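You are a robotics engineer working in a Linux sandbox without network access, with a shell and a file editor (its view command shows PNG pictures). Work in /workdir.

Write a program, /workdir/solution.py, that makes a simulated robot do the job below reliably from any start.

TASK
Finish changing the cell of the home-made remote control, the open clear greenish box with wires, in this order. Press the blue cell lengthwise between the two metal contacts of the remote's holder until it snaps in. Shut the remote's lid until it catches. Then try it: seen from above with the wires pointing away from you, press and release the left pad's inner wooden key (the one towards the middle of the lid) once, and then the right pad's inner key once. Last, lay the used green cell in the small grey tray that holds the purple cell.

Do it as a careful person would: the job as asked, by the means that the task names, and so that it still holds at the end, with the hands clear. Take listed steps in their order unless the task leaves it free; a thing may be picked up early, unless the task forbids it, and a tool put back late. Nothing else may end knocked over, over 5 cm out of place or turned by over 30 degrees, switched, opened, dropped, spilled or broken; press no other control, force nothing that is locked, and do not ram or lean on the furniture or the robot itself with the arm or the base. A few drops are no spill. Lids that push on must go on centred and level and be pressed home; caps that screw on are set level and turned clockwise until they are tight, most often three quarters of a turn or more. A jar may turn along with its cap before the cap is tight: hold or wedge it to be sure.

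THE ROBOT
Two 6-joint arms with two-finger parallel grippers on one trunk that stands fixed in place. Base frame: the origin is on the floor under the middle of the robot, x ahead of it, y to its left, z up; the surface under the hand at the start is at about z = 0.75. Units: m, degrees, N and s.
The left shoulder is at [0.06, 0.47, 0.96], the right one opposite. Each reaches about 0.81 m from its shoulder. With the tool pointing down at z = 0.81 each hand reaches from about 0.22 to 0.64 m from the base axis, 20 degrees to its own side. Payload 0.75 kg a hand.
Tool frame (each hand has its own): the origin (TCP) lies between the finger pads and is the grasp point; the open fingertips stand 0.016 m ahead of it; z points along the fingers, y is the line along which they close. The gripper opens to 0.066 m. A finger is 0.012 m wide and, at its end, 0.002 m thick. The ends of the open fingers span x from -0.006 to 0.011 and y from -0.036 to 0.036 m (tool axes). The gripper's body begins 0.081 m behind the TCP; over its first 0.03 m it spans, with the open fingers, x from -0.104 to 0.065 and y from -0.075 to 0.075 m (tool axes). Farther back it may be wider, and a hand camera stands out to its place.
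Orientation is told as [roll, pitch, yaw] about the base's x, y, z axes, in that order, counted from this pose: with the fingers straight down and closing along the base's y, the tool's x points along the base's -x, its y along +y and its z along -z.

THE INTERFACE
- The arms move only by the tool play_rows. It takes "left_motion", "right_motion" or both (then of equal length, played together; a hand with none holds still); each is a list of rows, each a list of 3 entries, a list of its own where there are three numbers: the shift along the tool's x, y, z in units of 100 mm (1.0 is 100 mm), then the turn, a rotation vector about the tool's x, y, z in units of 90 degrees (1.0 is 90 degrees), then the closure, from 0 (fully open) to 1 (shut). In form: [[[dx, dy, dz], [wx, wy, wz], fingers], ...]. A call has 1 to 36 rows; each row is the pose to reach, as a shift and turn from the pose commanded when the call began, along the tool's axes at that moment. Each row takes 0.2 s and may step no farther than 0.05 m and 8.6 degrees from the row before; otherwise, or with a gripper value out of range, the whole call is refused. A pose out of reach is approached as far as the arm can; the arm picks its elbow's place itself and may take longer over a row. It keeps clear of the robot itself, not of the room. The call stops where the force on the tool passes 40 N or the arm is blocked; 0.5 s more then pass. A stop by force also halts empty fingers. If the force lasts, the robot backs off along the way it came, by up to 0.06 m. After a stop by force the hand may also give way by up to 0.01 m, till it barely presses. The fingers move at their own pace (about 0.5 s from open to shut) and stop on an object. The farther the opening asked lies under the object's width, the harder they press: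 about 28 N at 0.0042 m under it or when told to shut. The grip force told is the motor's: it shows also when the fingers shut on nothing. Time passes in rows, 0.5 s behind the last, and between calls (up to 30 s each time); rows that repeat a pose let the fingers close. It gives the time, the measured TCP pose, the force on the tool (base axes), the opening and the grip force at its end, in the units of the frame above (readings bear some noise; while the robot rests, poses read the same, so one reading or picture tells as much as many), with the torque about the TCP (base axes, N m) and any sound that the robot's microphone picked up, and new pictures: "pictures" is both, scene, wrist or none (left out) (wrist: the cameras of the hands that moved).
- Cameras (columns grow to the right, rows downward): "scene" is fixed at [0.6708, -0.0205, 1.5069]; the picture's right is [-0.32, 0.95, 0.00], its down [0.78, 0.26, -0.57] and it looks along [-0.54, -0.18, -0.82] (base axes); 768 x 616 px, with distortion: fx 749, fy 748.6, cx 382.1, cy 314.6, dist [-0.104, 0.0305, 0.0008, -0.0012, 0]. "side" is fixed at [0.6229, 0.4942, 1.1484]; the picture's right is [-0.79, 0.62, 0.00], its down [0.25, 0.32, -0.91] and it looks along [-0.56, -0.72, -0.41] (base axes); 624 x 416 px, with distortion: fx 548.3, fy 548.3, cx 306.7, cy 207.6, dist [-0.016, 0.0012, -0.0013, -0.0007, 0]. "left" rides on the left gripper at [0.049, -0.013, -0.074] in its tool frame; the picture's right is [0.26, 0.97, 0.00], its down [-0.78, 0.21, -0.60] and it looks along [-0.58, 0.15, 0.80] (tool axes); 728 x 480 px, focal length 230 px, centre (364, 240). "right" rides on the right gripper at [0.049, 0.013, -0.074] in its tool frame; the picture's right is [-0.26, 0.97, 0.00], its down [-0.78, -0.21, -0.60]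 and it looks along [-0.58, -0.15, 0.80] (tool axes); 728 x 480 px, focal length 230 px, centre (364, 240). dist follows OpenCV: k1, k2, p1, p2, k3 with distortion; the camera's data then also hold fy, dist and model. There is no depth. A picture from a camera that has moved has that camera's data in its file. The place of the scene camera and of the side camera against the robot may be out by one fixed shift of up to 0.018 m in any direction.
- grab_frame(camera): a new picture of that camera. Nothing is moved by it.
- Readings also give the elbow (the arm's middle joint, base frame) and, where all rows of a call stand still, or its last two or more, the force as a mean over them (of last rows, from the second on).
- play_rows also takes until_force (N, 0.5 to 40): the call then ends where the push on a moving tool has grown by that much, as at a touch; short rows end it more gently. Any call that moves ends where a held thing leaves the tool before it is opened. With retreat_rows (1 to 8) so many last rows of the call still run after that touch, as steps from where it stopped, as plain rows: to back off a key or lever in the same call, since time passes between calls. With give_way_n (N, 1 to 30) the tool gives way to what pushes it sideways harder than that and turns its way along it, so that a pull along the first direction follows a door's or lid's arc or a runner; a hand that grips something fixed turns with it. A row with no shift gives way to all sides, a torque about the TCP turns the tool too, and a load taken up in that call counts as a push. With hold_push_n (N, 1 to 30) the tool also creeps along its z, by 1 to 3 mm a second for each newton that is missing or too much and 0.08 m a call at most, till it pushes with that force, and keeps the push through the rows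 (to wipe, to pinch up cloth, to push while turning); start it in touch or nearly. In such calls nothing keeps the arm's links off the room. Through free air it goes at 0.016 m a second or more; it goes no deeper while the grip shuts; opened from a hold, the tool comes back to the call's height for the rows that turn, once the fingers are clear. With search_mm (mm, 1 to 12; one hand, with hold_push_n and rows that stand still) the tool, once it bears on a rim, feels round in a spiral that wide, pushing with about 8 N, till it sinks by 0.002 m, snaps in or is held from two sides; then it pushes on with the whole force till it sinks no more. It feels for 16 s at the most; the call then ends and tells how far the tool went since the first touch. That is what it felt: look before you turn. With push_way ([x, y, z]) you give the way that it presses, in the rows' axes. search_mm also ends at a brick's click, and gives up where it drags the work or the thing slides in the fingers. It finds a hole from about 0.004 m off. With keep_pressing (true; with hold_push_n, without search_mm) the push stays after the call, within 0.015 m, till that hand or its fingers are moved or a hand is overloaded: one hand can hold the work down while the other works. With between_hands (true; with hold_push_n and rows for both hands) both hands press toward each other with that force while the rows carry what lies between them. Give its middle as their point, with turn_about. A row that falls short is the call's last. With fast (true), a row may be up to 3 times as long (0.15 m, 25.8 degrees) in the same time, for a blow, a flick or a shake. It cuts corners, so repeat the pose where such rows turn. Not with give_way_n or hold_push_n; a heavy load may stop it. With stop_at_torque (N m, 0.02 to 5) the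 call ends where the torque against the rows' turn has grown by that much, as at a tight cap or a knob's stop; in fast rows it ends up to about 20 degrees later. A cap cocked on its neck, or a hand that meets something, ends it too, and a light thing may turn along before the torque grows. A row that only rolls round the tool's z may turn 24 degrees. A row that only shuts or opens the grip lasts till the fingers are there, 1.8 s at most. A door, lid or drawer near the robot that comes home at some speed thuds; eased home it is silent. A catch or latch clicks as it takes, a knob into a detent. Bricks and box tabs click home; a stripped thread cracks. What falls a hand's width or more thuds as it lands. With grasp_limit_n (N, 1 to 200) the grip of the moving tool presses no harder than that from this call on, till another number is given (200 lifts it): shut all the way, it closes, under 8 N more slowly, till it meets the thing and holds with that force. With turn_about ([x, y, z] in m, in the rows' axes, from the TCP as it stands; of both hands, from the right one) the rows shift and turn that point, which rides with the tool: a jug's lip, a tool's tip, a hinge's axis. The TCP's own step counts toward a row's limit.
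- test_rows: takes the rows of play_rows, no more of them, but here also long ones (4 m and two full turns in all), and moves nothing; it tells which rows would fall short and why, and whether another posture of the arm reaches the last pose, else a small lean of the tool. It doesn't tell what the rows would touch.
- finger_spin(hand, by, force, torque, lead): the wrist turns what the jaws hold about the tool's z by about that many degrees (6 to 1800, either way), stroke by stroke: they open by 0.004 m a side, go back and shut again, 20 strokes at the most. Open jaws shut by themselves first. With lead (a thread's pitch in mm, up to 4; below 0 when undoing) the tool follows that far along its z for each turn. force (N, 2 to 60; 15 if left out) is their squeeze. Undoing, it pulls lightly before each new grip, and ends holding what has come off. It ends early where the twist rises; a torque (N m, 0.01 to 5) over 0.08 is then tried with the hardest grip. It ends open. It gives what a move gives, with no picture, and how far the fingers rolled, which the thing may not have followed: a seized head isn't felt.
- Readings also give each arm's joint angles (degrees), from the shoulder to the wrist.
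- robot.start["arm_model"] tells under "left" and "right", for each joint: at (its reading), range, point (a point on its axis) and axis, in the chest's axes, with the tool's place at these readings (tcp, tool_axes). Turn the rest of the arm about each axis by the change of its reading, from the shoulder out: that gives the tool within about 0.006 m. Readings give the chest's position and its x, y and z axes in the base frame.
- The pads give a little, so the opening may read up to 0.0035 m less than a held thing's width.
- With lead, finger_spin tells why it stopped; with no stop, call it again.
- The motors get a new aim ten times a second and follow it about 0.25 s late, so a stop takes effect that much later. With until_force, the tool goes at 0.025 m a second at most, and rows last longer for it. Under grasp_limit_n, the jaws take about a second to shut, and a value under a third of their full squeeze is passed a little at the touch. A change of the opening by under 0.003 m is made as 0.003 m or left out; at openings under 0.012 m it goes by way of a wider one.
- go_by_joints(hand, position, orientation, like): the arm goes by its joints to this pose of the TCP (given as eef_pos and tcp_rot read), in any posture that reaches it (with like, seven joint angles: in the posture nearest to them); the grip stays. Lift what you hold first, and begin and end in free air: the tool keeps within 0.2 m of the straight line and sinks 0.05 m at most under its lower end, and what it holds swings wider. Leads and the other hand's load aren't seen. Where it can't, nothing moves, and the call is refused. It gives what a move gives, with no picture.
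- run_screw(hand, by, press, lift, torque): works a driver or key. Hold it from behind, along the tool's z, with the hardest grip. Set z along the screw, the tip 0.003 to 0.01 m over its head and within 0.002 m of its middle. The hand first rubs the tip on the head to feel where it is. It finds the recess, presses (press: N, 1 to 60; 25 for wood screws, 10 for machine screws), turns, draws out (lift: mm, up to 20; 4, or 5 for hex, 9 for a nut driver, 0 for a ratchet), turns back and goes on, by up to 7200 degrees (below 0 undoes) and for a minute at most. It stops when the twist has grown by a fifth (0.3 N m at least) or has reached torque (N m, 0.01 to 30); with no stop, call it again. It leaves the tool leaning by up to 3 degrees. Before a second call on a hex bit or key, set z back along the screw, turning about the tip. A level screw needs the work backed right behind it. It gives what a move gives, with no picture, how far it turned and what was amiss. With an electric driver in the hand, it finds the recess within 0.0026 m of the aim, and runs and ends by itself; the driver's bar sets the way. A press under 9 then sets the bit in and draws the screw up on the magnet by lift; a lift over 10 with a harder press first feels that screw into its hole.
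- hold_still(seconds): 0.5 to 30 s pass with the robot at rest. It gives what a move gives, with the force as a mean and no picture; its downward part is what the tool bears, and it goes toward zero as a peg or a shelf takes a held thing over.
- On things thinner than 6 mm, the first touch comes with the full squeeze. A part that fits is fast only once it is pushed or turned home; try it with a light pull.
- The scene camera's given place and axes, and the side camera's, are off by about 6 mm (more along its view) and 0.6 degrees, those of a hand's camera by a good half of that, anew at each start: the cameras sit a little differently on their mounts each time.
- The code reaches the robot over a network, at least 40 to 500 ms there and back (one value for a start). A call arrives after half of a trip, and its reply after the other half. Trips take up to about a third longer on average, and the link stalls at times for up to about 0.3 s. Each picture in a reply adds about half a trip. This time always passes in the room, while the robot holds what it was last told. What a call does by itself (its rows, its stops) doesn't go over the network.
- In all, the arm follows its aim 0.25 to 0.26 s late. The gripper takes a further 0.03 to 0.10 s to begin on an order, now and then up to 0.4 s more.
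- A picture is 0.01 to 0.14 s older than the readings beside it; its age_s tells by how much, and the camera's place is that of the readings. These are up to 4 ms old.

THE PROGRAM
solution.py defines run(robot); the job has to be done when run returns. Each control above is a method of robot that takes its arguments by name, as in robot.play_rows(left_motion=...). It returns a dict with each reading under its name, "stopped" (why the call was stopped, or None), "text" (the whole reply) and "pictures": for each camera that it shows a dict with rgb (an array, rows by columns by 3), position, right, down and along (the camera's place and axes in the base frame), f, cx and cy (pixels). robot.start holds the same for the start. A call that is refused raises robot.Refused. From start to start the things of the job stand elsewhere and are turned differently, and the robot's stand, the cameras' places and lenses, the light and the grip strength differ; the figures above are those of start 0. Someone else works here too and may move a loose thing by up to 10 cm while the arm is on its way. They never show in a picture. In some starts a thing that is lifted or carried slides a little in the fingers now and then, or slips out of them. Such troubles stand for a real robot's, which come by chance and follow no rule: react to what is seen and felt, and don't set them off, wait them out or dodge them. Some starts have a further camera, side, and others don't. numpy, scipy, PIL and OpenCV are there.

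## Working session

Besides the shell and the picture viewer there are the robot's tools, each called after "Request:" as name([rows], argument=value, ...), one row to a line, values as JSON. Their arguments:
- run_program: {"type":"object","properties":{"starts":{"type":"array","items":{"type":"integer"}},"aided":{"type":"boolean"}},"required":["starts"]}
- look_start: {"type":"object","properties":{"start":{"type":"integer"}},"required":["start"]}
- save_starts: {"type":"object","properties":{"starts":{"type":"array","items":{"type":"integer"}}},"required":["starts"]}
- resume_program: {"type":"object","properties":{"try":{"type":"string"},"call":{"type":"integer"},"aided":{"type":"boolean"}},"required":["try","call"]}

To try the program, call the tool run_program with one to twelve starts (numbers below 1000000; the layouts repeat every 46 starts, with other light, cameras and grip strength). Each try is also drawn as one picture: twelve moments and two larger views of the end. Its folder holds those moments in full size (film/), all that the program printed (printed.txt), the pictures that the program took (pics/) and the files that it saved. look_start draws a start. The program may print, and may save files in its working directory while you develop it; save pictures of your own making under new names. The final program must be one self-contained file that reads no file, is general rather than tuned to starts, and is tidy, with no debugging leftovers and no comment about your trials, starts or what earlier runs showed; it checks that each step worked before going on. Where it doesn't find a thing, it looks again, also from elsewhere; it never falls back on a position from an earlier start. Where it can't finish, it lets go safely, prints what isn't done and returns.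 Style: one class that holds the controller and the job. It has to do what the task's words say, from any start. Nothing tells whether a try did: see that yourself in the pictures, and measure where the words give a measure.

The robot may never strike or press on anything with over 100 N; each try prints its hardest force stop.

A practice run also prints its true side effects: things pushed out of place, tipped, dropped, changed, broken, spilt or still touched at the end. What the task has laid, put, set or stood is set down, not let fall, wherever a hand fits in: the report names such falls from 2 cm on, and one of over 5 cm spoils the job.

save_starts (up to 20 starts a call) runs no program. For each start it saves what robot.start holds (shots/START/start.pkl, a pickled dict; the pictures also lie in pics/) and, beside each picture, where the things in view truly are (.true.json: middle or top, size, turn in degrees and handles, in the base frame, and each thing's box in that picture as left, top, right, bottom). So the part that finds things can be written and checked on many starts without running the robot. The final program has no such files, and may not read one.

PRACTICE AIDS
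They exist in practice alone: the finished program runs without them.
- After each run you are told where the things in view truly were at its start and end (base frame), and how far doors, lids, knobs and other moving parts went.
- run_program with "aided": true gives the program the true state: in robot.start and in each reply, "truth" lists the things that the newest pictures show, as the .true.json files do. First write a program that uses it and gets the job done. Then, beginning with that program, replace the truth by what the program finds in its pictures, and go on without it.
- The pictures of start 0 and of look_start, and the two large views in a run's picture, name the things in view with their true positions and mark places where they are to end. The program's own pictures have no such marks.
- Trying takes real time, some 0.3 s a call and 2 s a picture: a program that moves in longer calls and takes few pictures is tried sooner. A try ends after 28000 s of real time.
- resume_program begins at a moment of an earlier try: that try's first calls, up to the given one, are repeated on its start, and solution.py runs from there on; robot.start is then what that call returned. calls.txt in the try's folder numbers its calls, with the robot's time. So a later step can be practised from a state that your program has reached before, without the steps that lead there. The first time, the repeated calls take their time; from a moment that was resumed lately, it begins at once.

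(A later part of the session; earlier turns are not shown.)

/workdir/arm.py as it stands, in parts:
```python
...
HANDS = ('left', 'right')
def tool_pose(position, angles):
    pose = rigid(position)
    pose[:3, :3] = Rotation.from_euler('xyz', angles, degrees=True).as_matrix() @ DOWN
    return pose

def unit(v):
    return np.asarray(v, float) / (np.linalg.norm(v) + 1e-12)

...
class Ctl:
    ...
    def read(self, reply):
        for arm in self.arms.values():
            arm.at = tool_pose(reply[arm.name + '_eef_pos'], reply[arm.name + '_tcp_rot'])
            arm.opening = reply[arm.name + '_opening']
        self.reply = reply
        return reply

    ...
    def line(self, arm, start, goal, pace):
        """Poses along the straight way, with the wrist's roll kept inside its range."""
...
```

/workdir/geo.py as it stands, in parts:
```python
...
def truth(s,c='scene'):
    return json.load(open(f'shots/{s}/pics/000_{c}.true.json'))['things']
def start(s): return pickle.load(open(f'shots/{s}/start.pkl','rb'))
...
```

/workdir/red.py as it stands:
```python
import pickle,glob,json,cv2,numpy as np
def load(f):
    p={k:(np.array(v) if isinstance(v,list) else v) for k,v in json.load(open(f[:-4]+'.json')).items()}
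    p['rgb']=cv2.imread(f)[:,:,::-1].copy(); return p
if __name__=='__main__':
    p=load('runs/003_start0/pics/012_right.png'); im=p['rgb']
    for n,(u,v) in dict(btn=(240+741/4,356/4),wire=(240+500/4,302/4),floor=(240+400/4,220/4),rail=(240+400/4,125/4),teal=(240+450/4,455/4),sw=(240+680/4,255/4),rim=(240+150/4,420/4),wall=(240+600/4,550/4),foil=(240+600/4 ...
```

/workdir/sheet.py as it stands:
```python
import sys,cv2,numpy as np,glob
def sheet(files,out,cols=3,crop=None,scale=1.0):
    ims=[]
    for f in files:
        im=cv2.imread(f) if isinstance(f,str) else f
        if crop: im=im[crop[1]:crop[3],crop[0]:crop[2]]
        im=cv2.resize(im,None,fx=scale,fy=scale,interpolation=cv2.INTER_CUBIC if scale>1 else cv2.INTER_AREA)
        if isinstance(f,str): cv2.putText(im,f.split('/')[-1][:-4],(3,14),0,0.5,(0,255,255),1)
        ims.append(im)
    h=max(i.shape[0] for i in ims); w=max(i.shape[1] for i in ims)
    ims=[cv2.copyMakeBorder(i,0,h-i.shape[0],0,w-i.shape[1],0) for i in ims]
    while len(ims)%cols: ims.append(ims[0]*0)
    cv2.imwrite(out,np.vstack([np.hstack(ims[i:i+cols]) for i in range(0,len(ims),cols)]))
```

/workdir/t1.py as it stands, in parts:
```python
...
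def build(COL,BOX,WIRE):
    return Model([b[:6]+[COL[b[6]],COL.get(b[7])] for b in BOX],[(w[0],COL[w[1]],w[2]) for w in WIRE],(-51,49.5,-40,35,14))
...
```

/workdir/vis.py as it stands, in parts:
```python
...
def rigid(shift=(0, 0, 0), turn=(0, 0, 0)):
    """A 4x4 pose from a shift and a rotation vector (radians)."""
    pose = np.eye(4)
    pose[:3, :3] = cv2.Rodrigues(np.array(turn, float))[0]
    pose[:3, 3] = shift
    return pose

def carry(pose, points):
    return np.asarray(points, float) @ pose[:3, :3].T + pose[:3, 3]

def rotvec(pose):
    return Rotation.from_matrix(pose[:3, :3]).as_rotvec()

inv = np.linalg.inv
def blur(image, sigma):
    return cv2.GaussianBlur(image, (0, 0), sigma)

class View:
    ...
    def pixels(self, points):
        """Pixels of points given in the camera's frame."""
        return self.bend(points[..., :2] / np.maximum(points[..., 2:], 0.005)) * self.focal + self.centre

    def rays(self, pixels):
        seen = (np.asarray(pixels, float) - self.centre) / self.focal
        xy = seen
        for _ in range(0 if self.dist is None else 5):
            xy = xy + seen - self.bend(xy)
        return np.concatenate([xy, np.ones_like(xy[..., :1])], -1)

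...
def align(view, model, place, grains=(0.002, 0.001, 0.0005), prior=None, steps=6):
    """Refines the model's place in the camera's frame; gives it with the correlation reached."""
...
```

View /workdir/v/a.png

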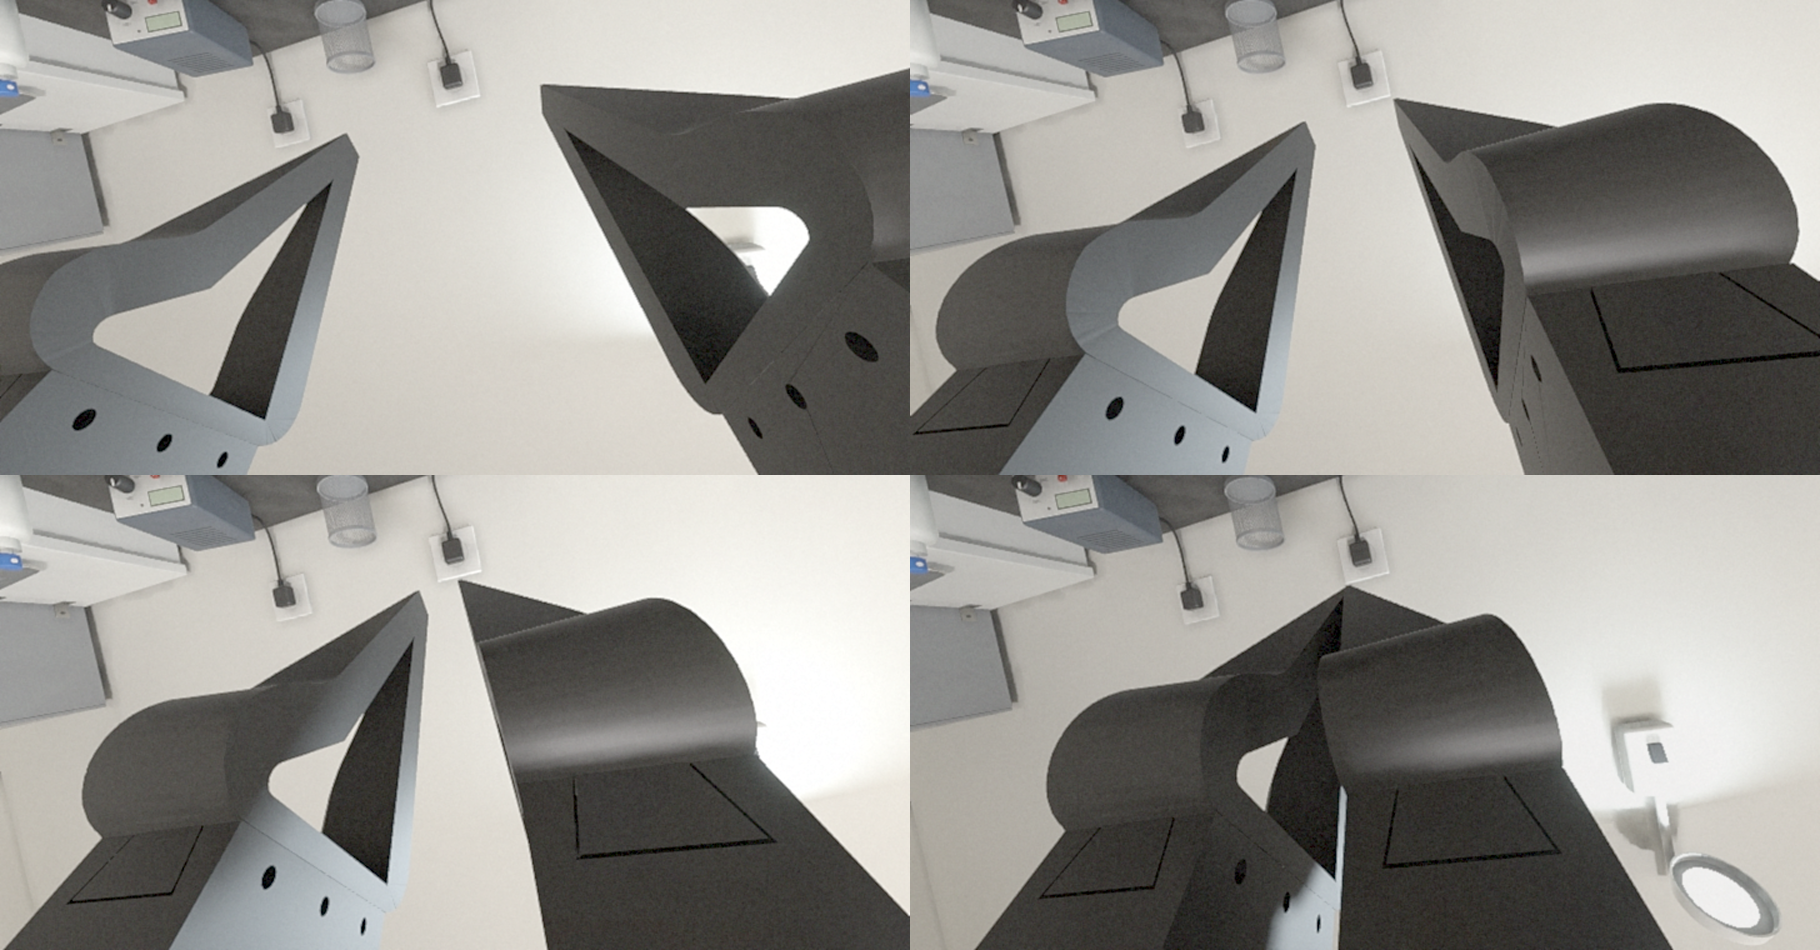

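```bash
cd /workdir; cat > fing.py <<'E'
from vis import *
import pickle,glob
from scipy.optimize import least_squares
from scipy.ndimage import map_coordinates
exec(open('arm.py').read())
np.set_printoptions(precision=2,suppress=True,linewidth=160)
S=[]
for r in sorted(glob.glob('runs/005_*')):
    L=pickle.load(open(r+'/log.pkl','rb'))
    for h in HANDS:
        f=[e for e in L if e['tag']=='finger' and e['cam']==h]
        V=[View(e['shot']) for e in f]
        M=[inv(v.pose)@tool_pose(e['reply'][h+'_eef_pos'],e['reply'][h+'_tcp_rot']) for v,e in zip(V,f)]
        S.append((r,h,V,M[0],[0.066*(1-g) for g in (0,.3,.55,.8,1)]))
        print(r,h,inv(M[0])[:3,3]*1e3,inv(M[-1])[:3,3]*1e3,np.degrees(rotvec(inv(M[0]))))
def onplane(v,M,px,y):
    C=inv(M); d=C[:3,:3]@v.rays(px); return C[:3,3]+d*(y-C[1,3])/d[1]
r,h,V,M,O=S[1]
for px in [(277,207),(287,224),(232,435),(213,435),(266,244),(170,330),(75,367)]: print(px,onplane(V[0],M,px,-0.033)*1e3)
def tri(obs):
    A=[];b=[]
    for i,px in obs:
        C=inv(M); d=unit(C[:3,:3]@V[i].rays(px)); o=C[:3,3]+[0,O[i]/2,0]; P=np.eye(3)-np.outer(d,d); A.append(P); b.append(P@o)
    return np.linalg.lstsq(np.vstack(A),np.concatenate(b),rcond=None)[0]*1e3
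print('tip',tri([(0,(277,207)),(2,(316,198)),(3,(335,193.5))]))
print('tip2',tri([(0,(287,224)),(2,(324,216)),(3,(342,212))]))
print('hole',tri([(0,(213,435)),(2,(277,429)),(3,(310,426))]))
print('sq',tri([(2,(4,447)),(3,(55,442)),(4,(106,438))]), tri([(2,(87,439)),(3,(138,434)),(4,(194,429))]))
print('outer',tri([(2,(22,360)),(3,(66,355)),(4,(109,350))]))
E
python3 fing.py
```

```text
runs/005_start12 left [ 48.76 -12.09 -74.33] [ 48.99 -12.33 -74.58] [-31.28 -23.97  72.42]
runs/005_start12 right [ 47.79  12.97 -74.  ] [ 48.25  13.04 -73.78] [-25.79 -33.42 100.75]
runs/005_start17 left [ 49.08 -12.58 -74.64] [ 48.94 -12.59 -74.71] [-31.15 -23.97  72.49]
runs/005_start17 right [ 47.96  13.47 -74.13] [ 47.69  13.58 -74.18] [-25.66 -33.48 100.81]
runs/005_start19 left [ 49.19 -12.99 -74.38] [ 49.11 -12.85 -74.73] [-31.15 -24.11  72.46]
runs/005_start19 right [ 48.04  13.42 -74.09] [ 48.03  13.27 -74.5 ] [-25.75 -33.41 100.8 ]
(277, 207) [ 12.64 -33.     9.6 ]
(287, 224) [  3.75 -33.    10.07]
(232, 435) [ -9.22 -33.   -58.71]
(213, 435) [ -3.46 -33.   -59.98]
(266, 244) [  8.43 -33.    -9.91]
(170, 330) [ 18.45 -33.   -49.15]
(75, 367) [ 26.44 -33.   -59.4 ]
tip [10.48 -2.61 14.19]
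tip2 [ 1.04 -2.66 14.75]
hole [-14.63 -10.12 -56.86]
sq [ 24.57 -21.31 -67.08] [ 22.35 -12.83 -66.37]
outer [ 29.   -24.62 -59.19]
```

```bash
cd /workdir; cat > fing2.py <<'E'
from vis import *
import pickle,glob,geo
from scipy.optimize import least_squares
from scipy.ndimage import map_coordinates
from sheet import sheet
exec(open('arm.py').read())
np.set_printoptions(precision=2,suppress=True,linewidth=160)
S=[]
for r in sorted(glob.glob('runs/005_*')):
    L=pickle.load(open(r+'/log.pkl','rb'))
    for h in HANDS:
        f=[e for e in L if e['tag']=='finger' and e['cam']==h]
        V=[View(e['shot']) for e in f]
        M=inv(V[0].pose)@tool_pose(f[0]['reply'][h+'_eef_pos'],f[0]['reply'][h+'_tcp_rot'])
        S.append([h,V,M,[0.066*(1-g) for g in (0,.3,.55,.8,1)]])
for s in range(40):
    st=geo.start(s)
    for h in HANDS:
        v=View(st['pictures'][h]); S.append([h,[v],inv(v.pose)@tool_pose(st[h+'_eef_pos'],st[h+'_tcp_rot']),[0.066]])
# edges: (x,y out from the nominal inner face,z) pairs
E=np.array([[[1,1,14],[-20,1,-55]],[[10.5,3,14],[15,22,-25]],[[10.5,1,15],[1,1,15]]],float)
def samples(E,h,o):
    out=[]
    for sg in (1,-1):
        near=(sg>0)==(h=='right')
        for k,(t0,t1,n) in enumerate([(0.04,0.85,16),(0.03,0.55,12),(0.25,0.75,3)]):
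            if k!=1 and o<(0.028 if near else 0.01): continue
            if k==2 and near and o<0.06: continue
            if k==1 and near and o<0.04: t1=0.4
            for t in np.linspace(t0,t1,n): out.append((k,sg,t))
    return np.array(out)
def pts(E,sm,o):
    k=sm[:,0].astype(int); A=E[k,0]/1e3; B=E[k,1]/1e3
    f=lambda P:np.c_[P[:,0],sm[:,1]*(P[:,1]+o/2),P[:,2]]
    return f(A+(B-A)*sm[:,2:]),f(A+(B-A)*(sm[:,2:]+0.02))
def geom(E,M,v,sm,o):
    P,Q=pts(E,sm,o); u=v.pixels(carry(M,P)); d=v.pixels(carry(M,Q))-u; d/=np.linalg.norm(d,axis=1)[:,None]
    n=np.c_[-d[:,1],d[:,0]]*(sm[:,1]*np.where(sm[:,0]==1,-1,1))[:,None]
    return u,n
def search(g,u,n,R):
    t=np.arange(-R,R+.01,.5); P=u[:,None]+n[:,None]*t[:,None]
    I=map_coordinates(g,[P[...,1],P[...,0]],order=1,mode='nearest'); D=np.gradient(I,axis=1)
    i=D[:,1:-1].argmax(1)+1; r=np.arange(len(u)); a,b,c=D[r,i-1],D[r,i],D[r,i+1]
    return u+n*(t[i]+0.25*(a-c)/(a-2*b+c-1e-9))[:,None],b
G=[[blur(v.rgb.mean(2),0.8) for v in s[1]] for s in S]
X=np.zeros((len(S),6))
def mount(i,x): return S[i][2]@rigid(x[:3]*1e-3,x[3:]*1e-3*10)
def obs(i,R):
    O=[]
    for v,g,o in zip(S[i][1],G[i],S[i][3]):
        sm=samples(E,S[i][0],o); u,n=geom(E,mount(i,X[i]),v,sm,o); q,w=search(g,u,n,R); O.append((sm,q,w))
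    return O
def res(i,E,x,O):
    r=[x/[3,3,3,.6,.6,.6]]
    for v,o,(sm,q,w) in zip(S[i][1],S[i][3],O):
        u,n=geom(E,mount(i,x),v,sm,o); r.append(((u-q)*n).sum(1)/0.7*(w>1.5))
    return np.concatenate(r)
for R in (30,20,10,5,3):
    O=[obs(i,R) for i in range(6)]
    def f(z):
        e=z[:18].reshape(3,2,3)
        return np.concatenate([res(i,e,z[18+6*i:24+6*i],O[i]) for i in range(6)]+[(e-E).ravel()/5,[(e[0,1,2]+55)*9,(e[1,1,2]+25)*9,*(e[0,0]-e[2,1])*5,(e[1,0,0]-e[2,0,0])*5,(e[1,0,2]-e[2,0,2])*5,(e[2,0,2]-e[2,1,2])*3,(e[2,0,1]-e[2,1,1])*5]])
    s=least_squares(f,np.r_[E.ravel(),X[:6].ravel()],loss='cauchy' if R<25 else 'soft_l1'); E=s.x[:18].reshape(3,2,3); X[:6]=s.x[18:].reshape(6,6)
    print(R,np.median(np.abs(s.fun))*.7)
print(E); print(X[:6])
good=[]
for i in range(6,len(S)):
    for R in (24,12,6,3):
        O=obs(i,R); s=least_squares(lambda x:res(i,E,x,O),X[i],loss='cauchy' if R<20 else 'soft_l1'); X[i]=s.x
    if np.mean((np.abs(s.fun[6:])<1)&(O[0][2]>1.5))>0.7: good.append(i)
for h in HANDS:
    k=[i for i in good if S[i][0]==h]; print(h,len(k),X[k].mean(0),X[k].std(0),np.abs(X[k]).max(0))
ims=[]
for j in (0,2,3,4):
    v=S[1][1][j]; o=S[1][3][j]; u,n=geom(E,mount(1,X[1]),v,samples(E,'right',o),o)
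    im=cv2.resize(v.rgb[...,::-1].astype(np.uint8),None,fx=2,fy=2,interpolation=cv2.INTER_CUBIC)
    for p,m in zip(u,n): cv2.line(im,tuple((p*2+.5).round().astype(int)),tuple((p*2+m*6+.5).round().astype(int)),(0,0,255))
    ims.append(im[300:700,400:1100])
sheet(ims,'v/a.png',2)
E
python3 fing2.py
```

```text
30 0.40297180951831946
20 0.2490557074057807
10 0.2185684427662265
5 0.21729546281418777
3 0.21048369508613893
[[[  1.05  -0.06  12.76]
  [-23.73   6.84 -55.  ]]

 [[ 10.96   0.85  12.78]
  [ 18.53  17.7  -25.  ]]

 [[ 10.96  -0.03  12.78]
  [  1.05  -0.03  12.76]]]
[[ 2.46  2.15 -0.17  0.22 -0.43 -0.01]
 [ 0.31 -2.47  1.37 -0.42 -0.46 -0.2 ]
 [ 1.46 -2.29 -2.1   0.11  0.09  0.62]
 [-0.39  1.94  0.54 -0.01  0.18 -0.61]
 [-3.51 -0.73  4.03  0.    0.01  0.53]
 [-1.24  1.87 -2.53 -0.03  0.62 -0.36]]
left 34 [-1.64  0.04  2.48  0.89 -0.24  1.87] [2.96 2.55 4.04 1.68 0.45 3.99] [10.95  5.97 10.08  9.63  2.2  22.67]
right 23 [-3.26 -0.77  2.31 -0.68 -0.11 -0.89] [3.4  2.31 4.65 0.54 0.23 1.33] [10.3   4.16 14.74  2.28  0.47  4.76]
```

View /workdir/v/a.png

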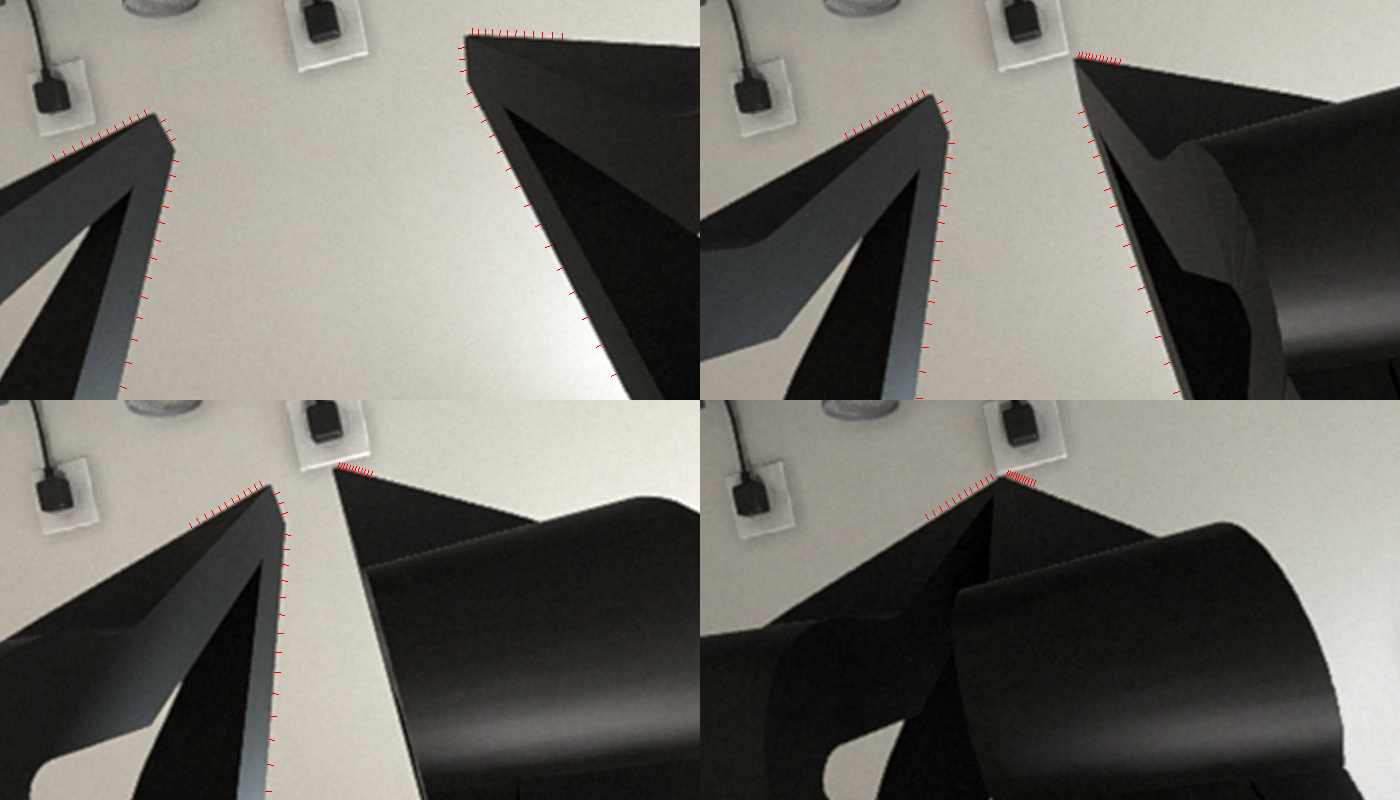

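```bash
cd /workdir
cat >> vis.py <<'E'

FINGER_HULLS = ([(0, 0, 15.3), (10, 0, 15.3), (10, 2, 15.3), (0, 2, 15.3), (-25, 6, -53), (22, 5, -30), (19, 20, -26), (-14, 20, -26)],
                [(x, y, z) for y in (5, 25.5) for x, z in ((22, -33), (28, -42), (31, -50), (30, -58), (26, -72), (-25, -55), (-25, -72))])

def mask_fingers(view, mount, opening):
    for side in (1, -1):
        for hull in FINGER_HULLS:
            points = (np.array(hull) / 1000 + [0, opening / 2, 0]) * [1, side, 1]
            outline = cv2.convexHull(np.rint(view.pixels(carry(mount, points))).astype(np.int32))
            cv2.fillConvexPoly(view.free, outline, 0)
            cv2.polylines(view.free, [outline], True, 0, 7)
E
cat > views.py <<'E'
from vis import *
import pickle,glob,m0,geo
from t1 import build,pair
from sheet import sheet
from red import load
exec(open('arm.py').read())
np.set_printoptions(precision=2,suppress=True,linewidth=160)
XX={('12','left'):[2.46,2.15,-0.17],('12','right'):[0.31,-2.47,1.37],('17','left'):[1.46,-2.29,-2.1],('17','right'):[-0.39,1.94,0.54],('19','left'):[-3.51,-0.73,4.03],('19','right'):[-1.24,1.87,-2.53]}
M=build(m0.COL,m0.BOX,m0.WIRE); out=[]; dbg=[]
for r in sorted(glob.glob('runs/005_*')):
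    s=r.split('start')[1]; rc=[t for t in geo.truth(s) if t['name']=='remote control'][0]
    W=rigid([*rc['centre'][:2],0.75],[0,0,np.radians(rc['yaw'])])
    for e in pickle.load(open(r+'/log.pkl','rb')):
        if e['tag']!='rc': continue
        h=e['cam']; v=View(e['shot']); tool=tool_pose(e['reply'][h+'_eef_pos'],e['reply'][h+'_tcp_rot'])
        mount=inv(v.pose)@tool@rigid((np.array(XX[s,h])+[1,0,-2.5])/1e3)
        mask_fingers(v,mount,e['reply'][h+'_opening'])
        if len(dbg)<2: dbg.append((v.rgb[...,::-1]*(0.6+0.4*v.free[...,None])+np.array([0,0,40])*(1-v.free[...,None])).astype(np.uint8))
        T0=inv(v.pose)@W
        T,sc=max((align(v,M,T0@rigid([dx,dy,0]),grains=(0.004,0.002,0.001,0.0005),prior=(T0,[.02]*3+[.08]*3)) for dx,dy in ((0,0),(.008,0),(-.008,0),(0,.008),(0,-.008))),key=lambda t:t[1])
        # true tool against read tool
        tt=W@inv(T)@mount; rad=unit((tool[:3,3]-[0.06,0.47 if h=='left' else -0.47,0])*[1,1,0]); B=np.array([rad,np.cross([0,0,1],rad),[0,0,1]])
        print(s,h,round(sc,2),B@(tt[:3,3]-tool[:3,3])*1e3,B@np.degrees(rotvec(tt@inv(tool))))
        if sc>0.5: out.append((v,T,r,tool,mount))
pickle.dump(out,open('views.pkl','wb')); sheet(dbg,'v/a.png',2)
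E
python3 views.py | awk '{gsub(/  +/," ");print}' | paste - - | column -t -s $'\t'
```

```text
bash: column: command not found
```

View /workdir/v/a.png

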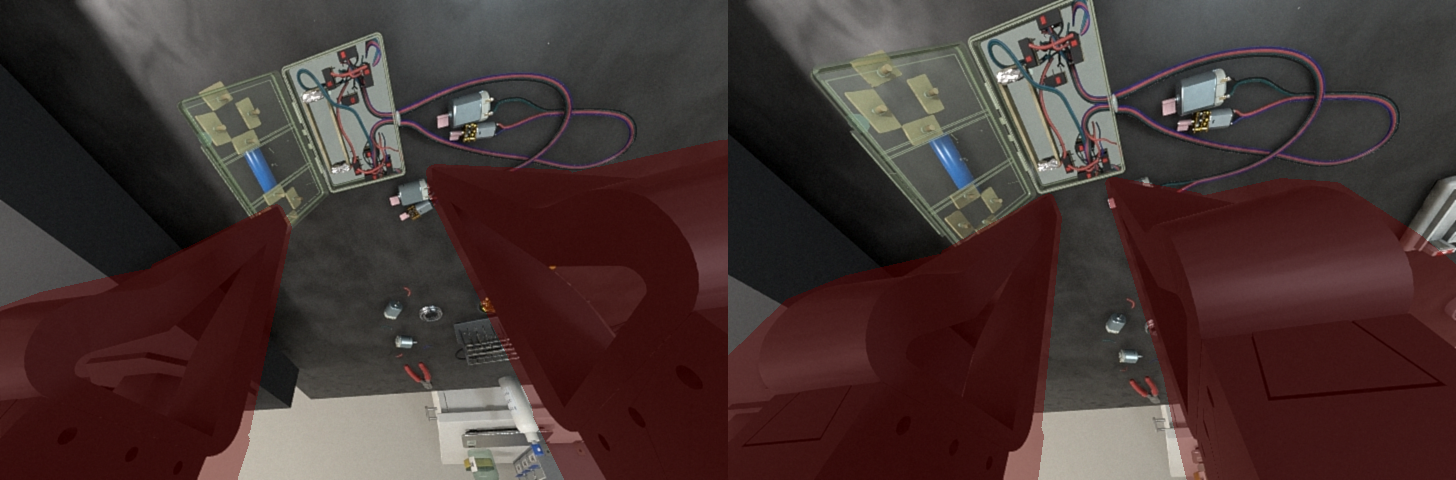

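```bash
cd /workdir; ls; wc -l *.py
```

```text
an2.py
an3.py
arm.py
ba.pkl
ba.py
base.py
e1.py
e2.py
e3.py
fing.py
fing2.py
geo.py
keys.py
m0.py
ortho.py
pics
red.py
runs
sheet.py
shots
solution.py
start0
summ.py
t1.py
v
views.pkl
views.py
vis.py
    9 an2.py
    9 an3.py
  151 arm.py
   64 ba.py
   52 base.py
   22 e1.py
   21 e2.py
   24 e3.py
   29 fing.py
   79 fing2.py
   11 geo.py
   17 keys.py
   19 m0.py
   19 ortho.py
    7 red.py
   13 sheet.py
  344 solution.py
   16 summ.py
   24 t1.py
   25 views.py
  180 vis.py
 1135 total
```

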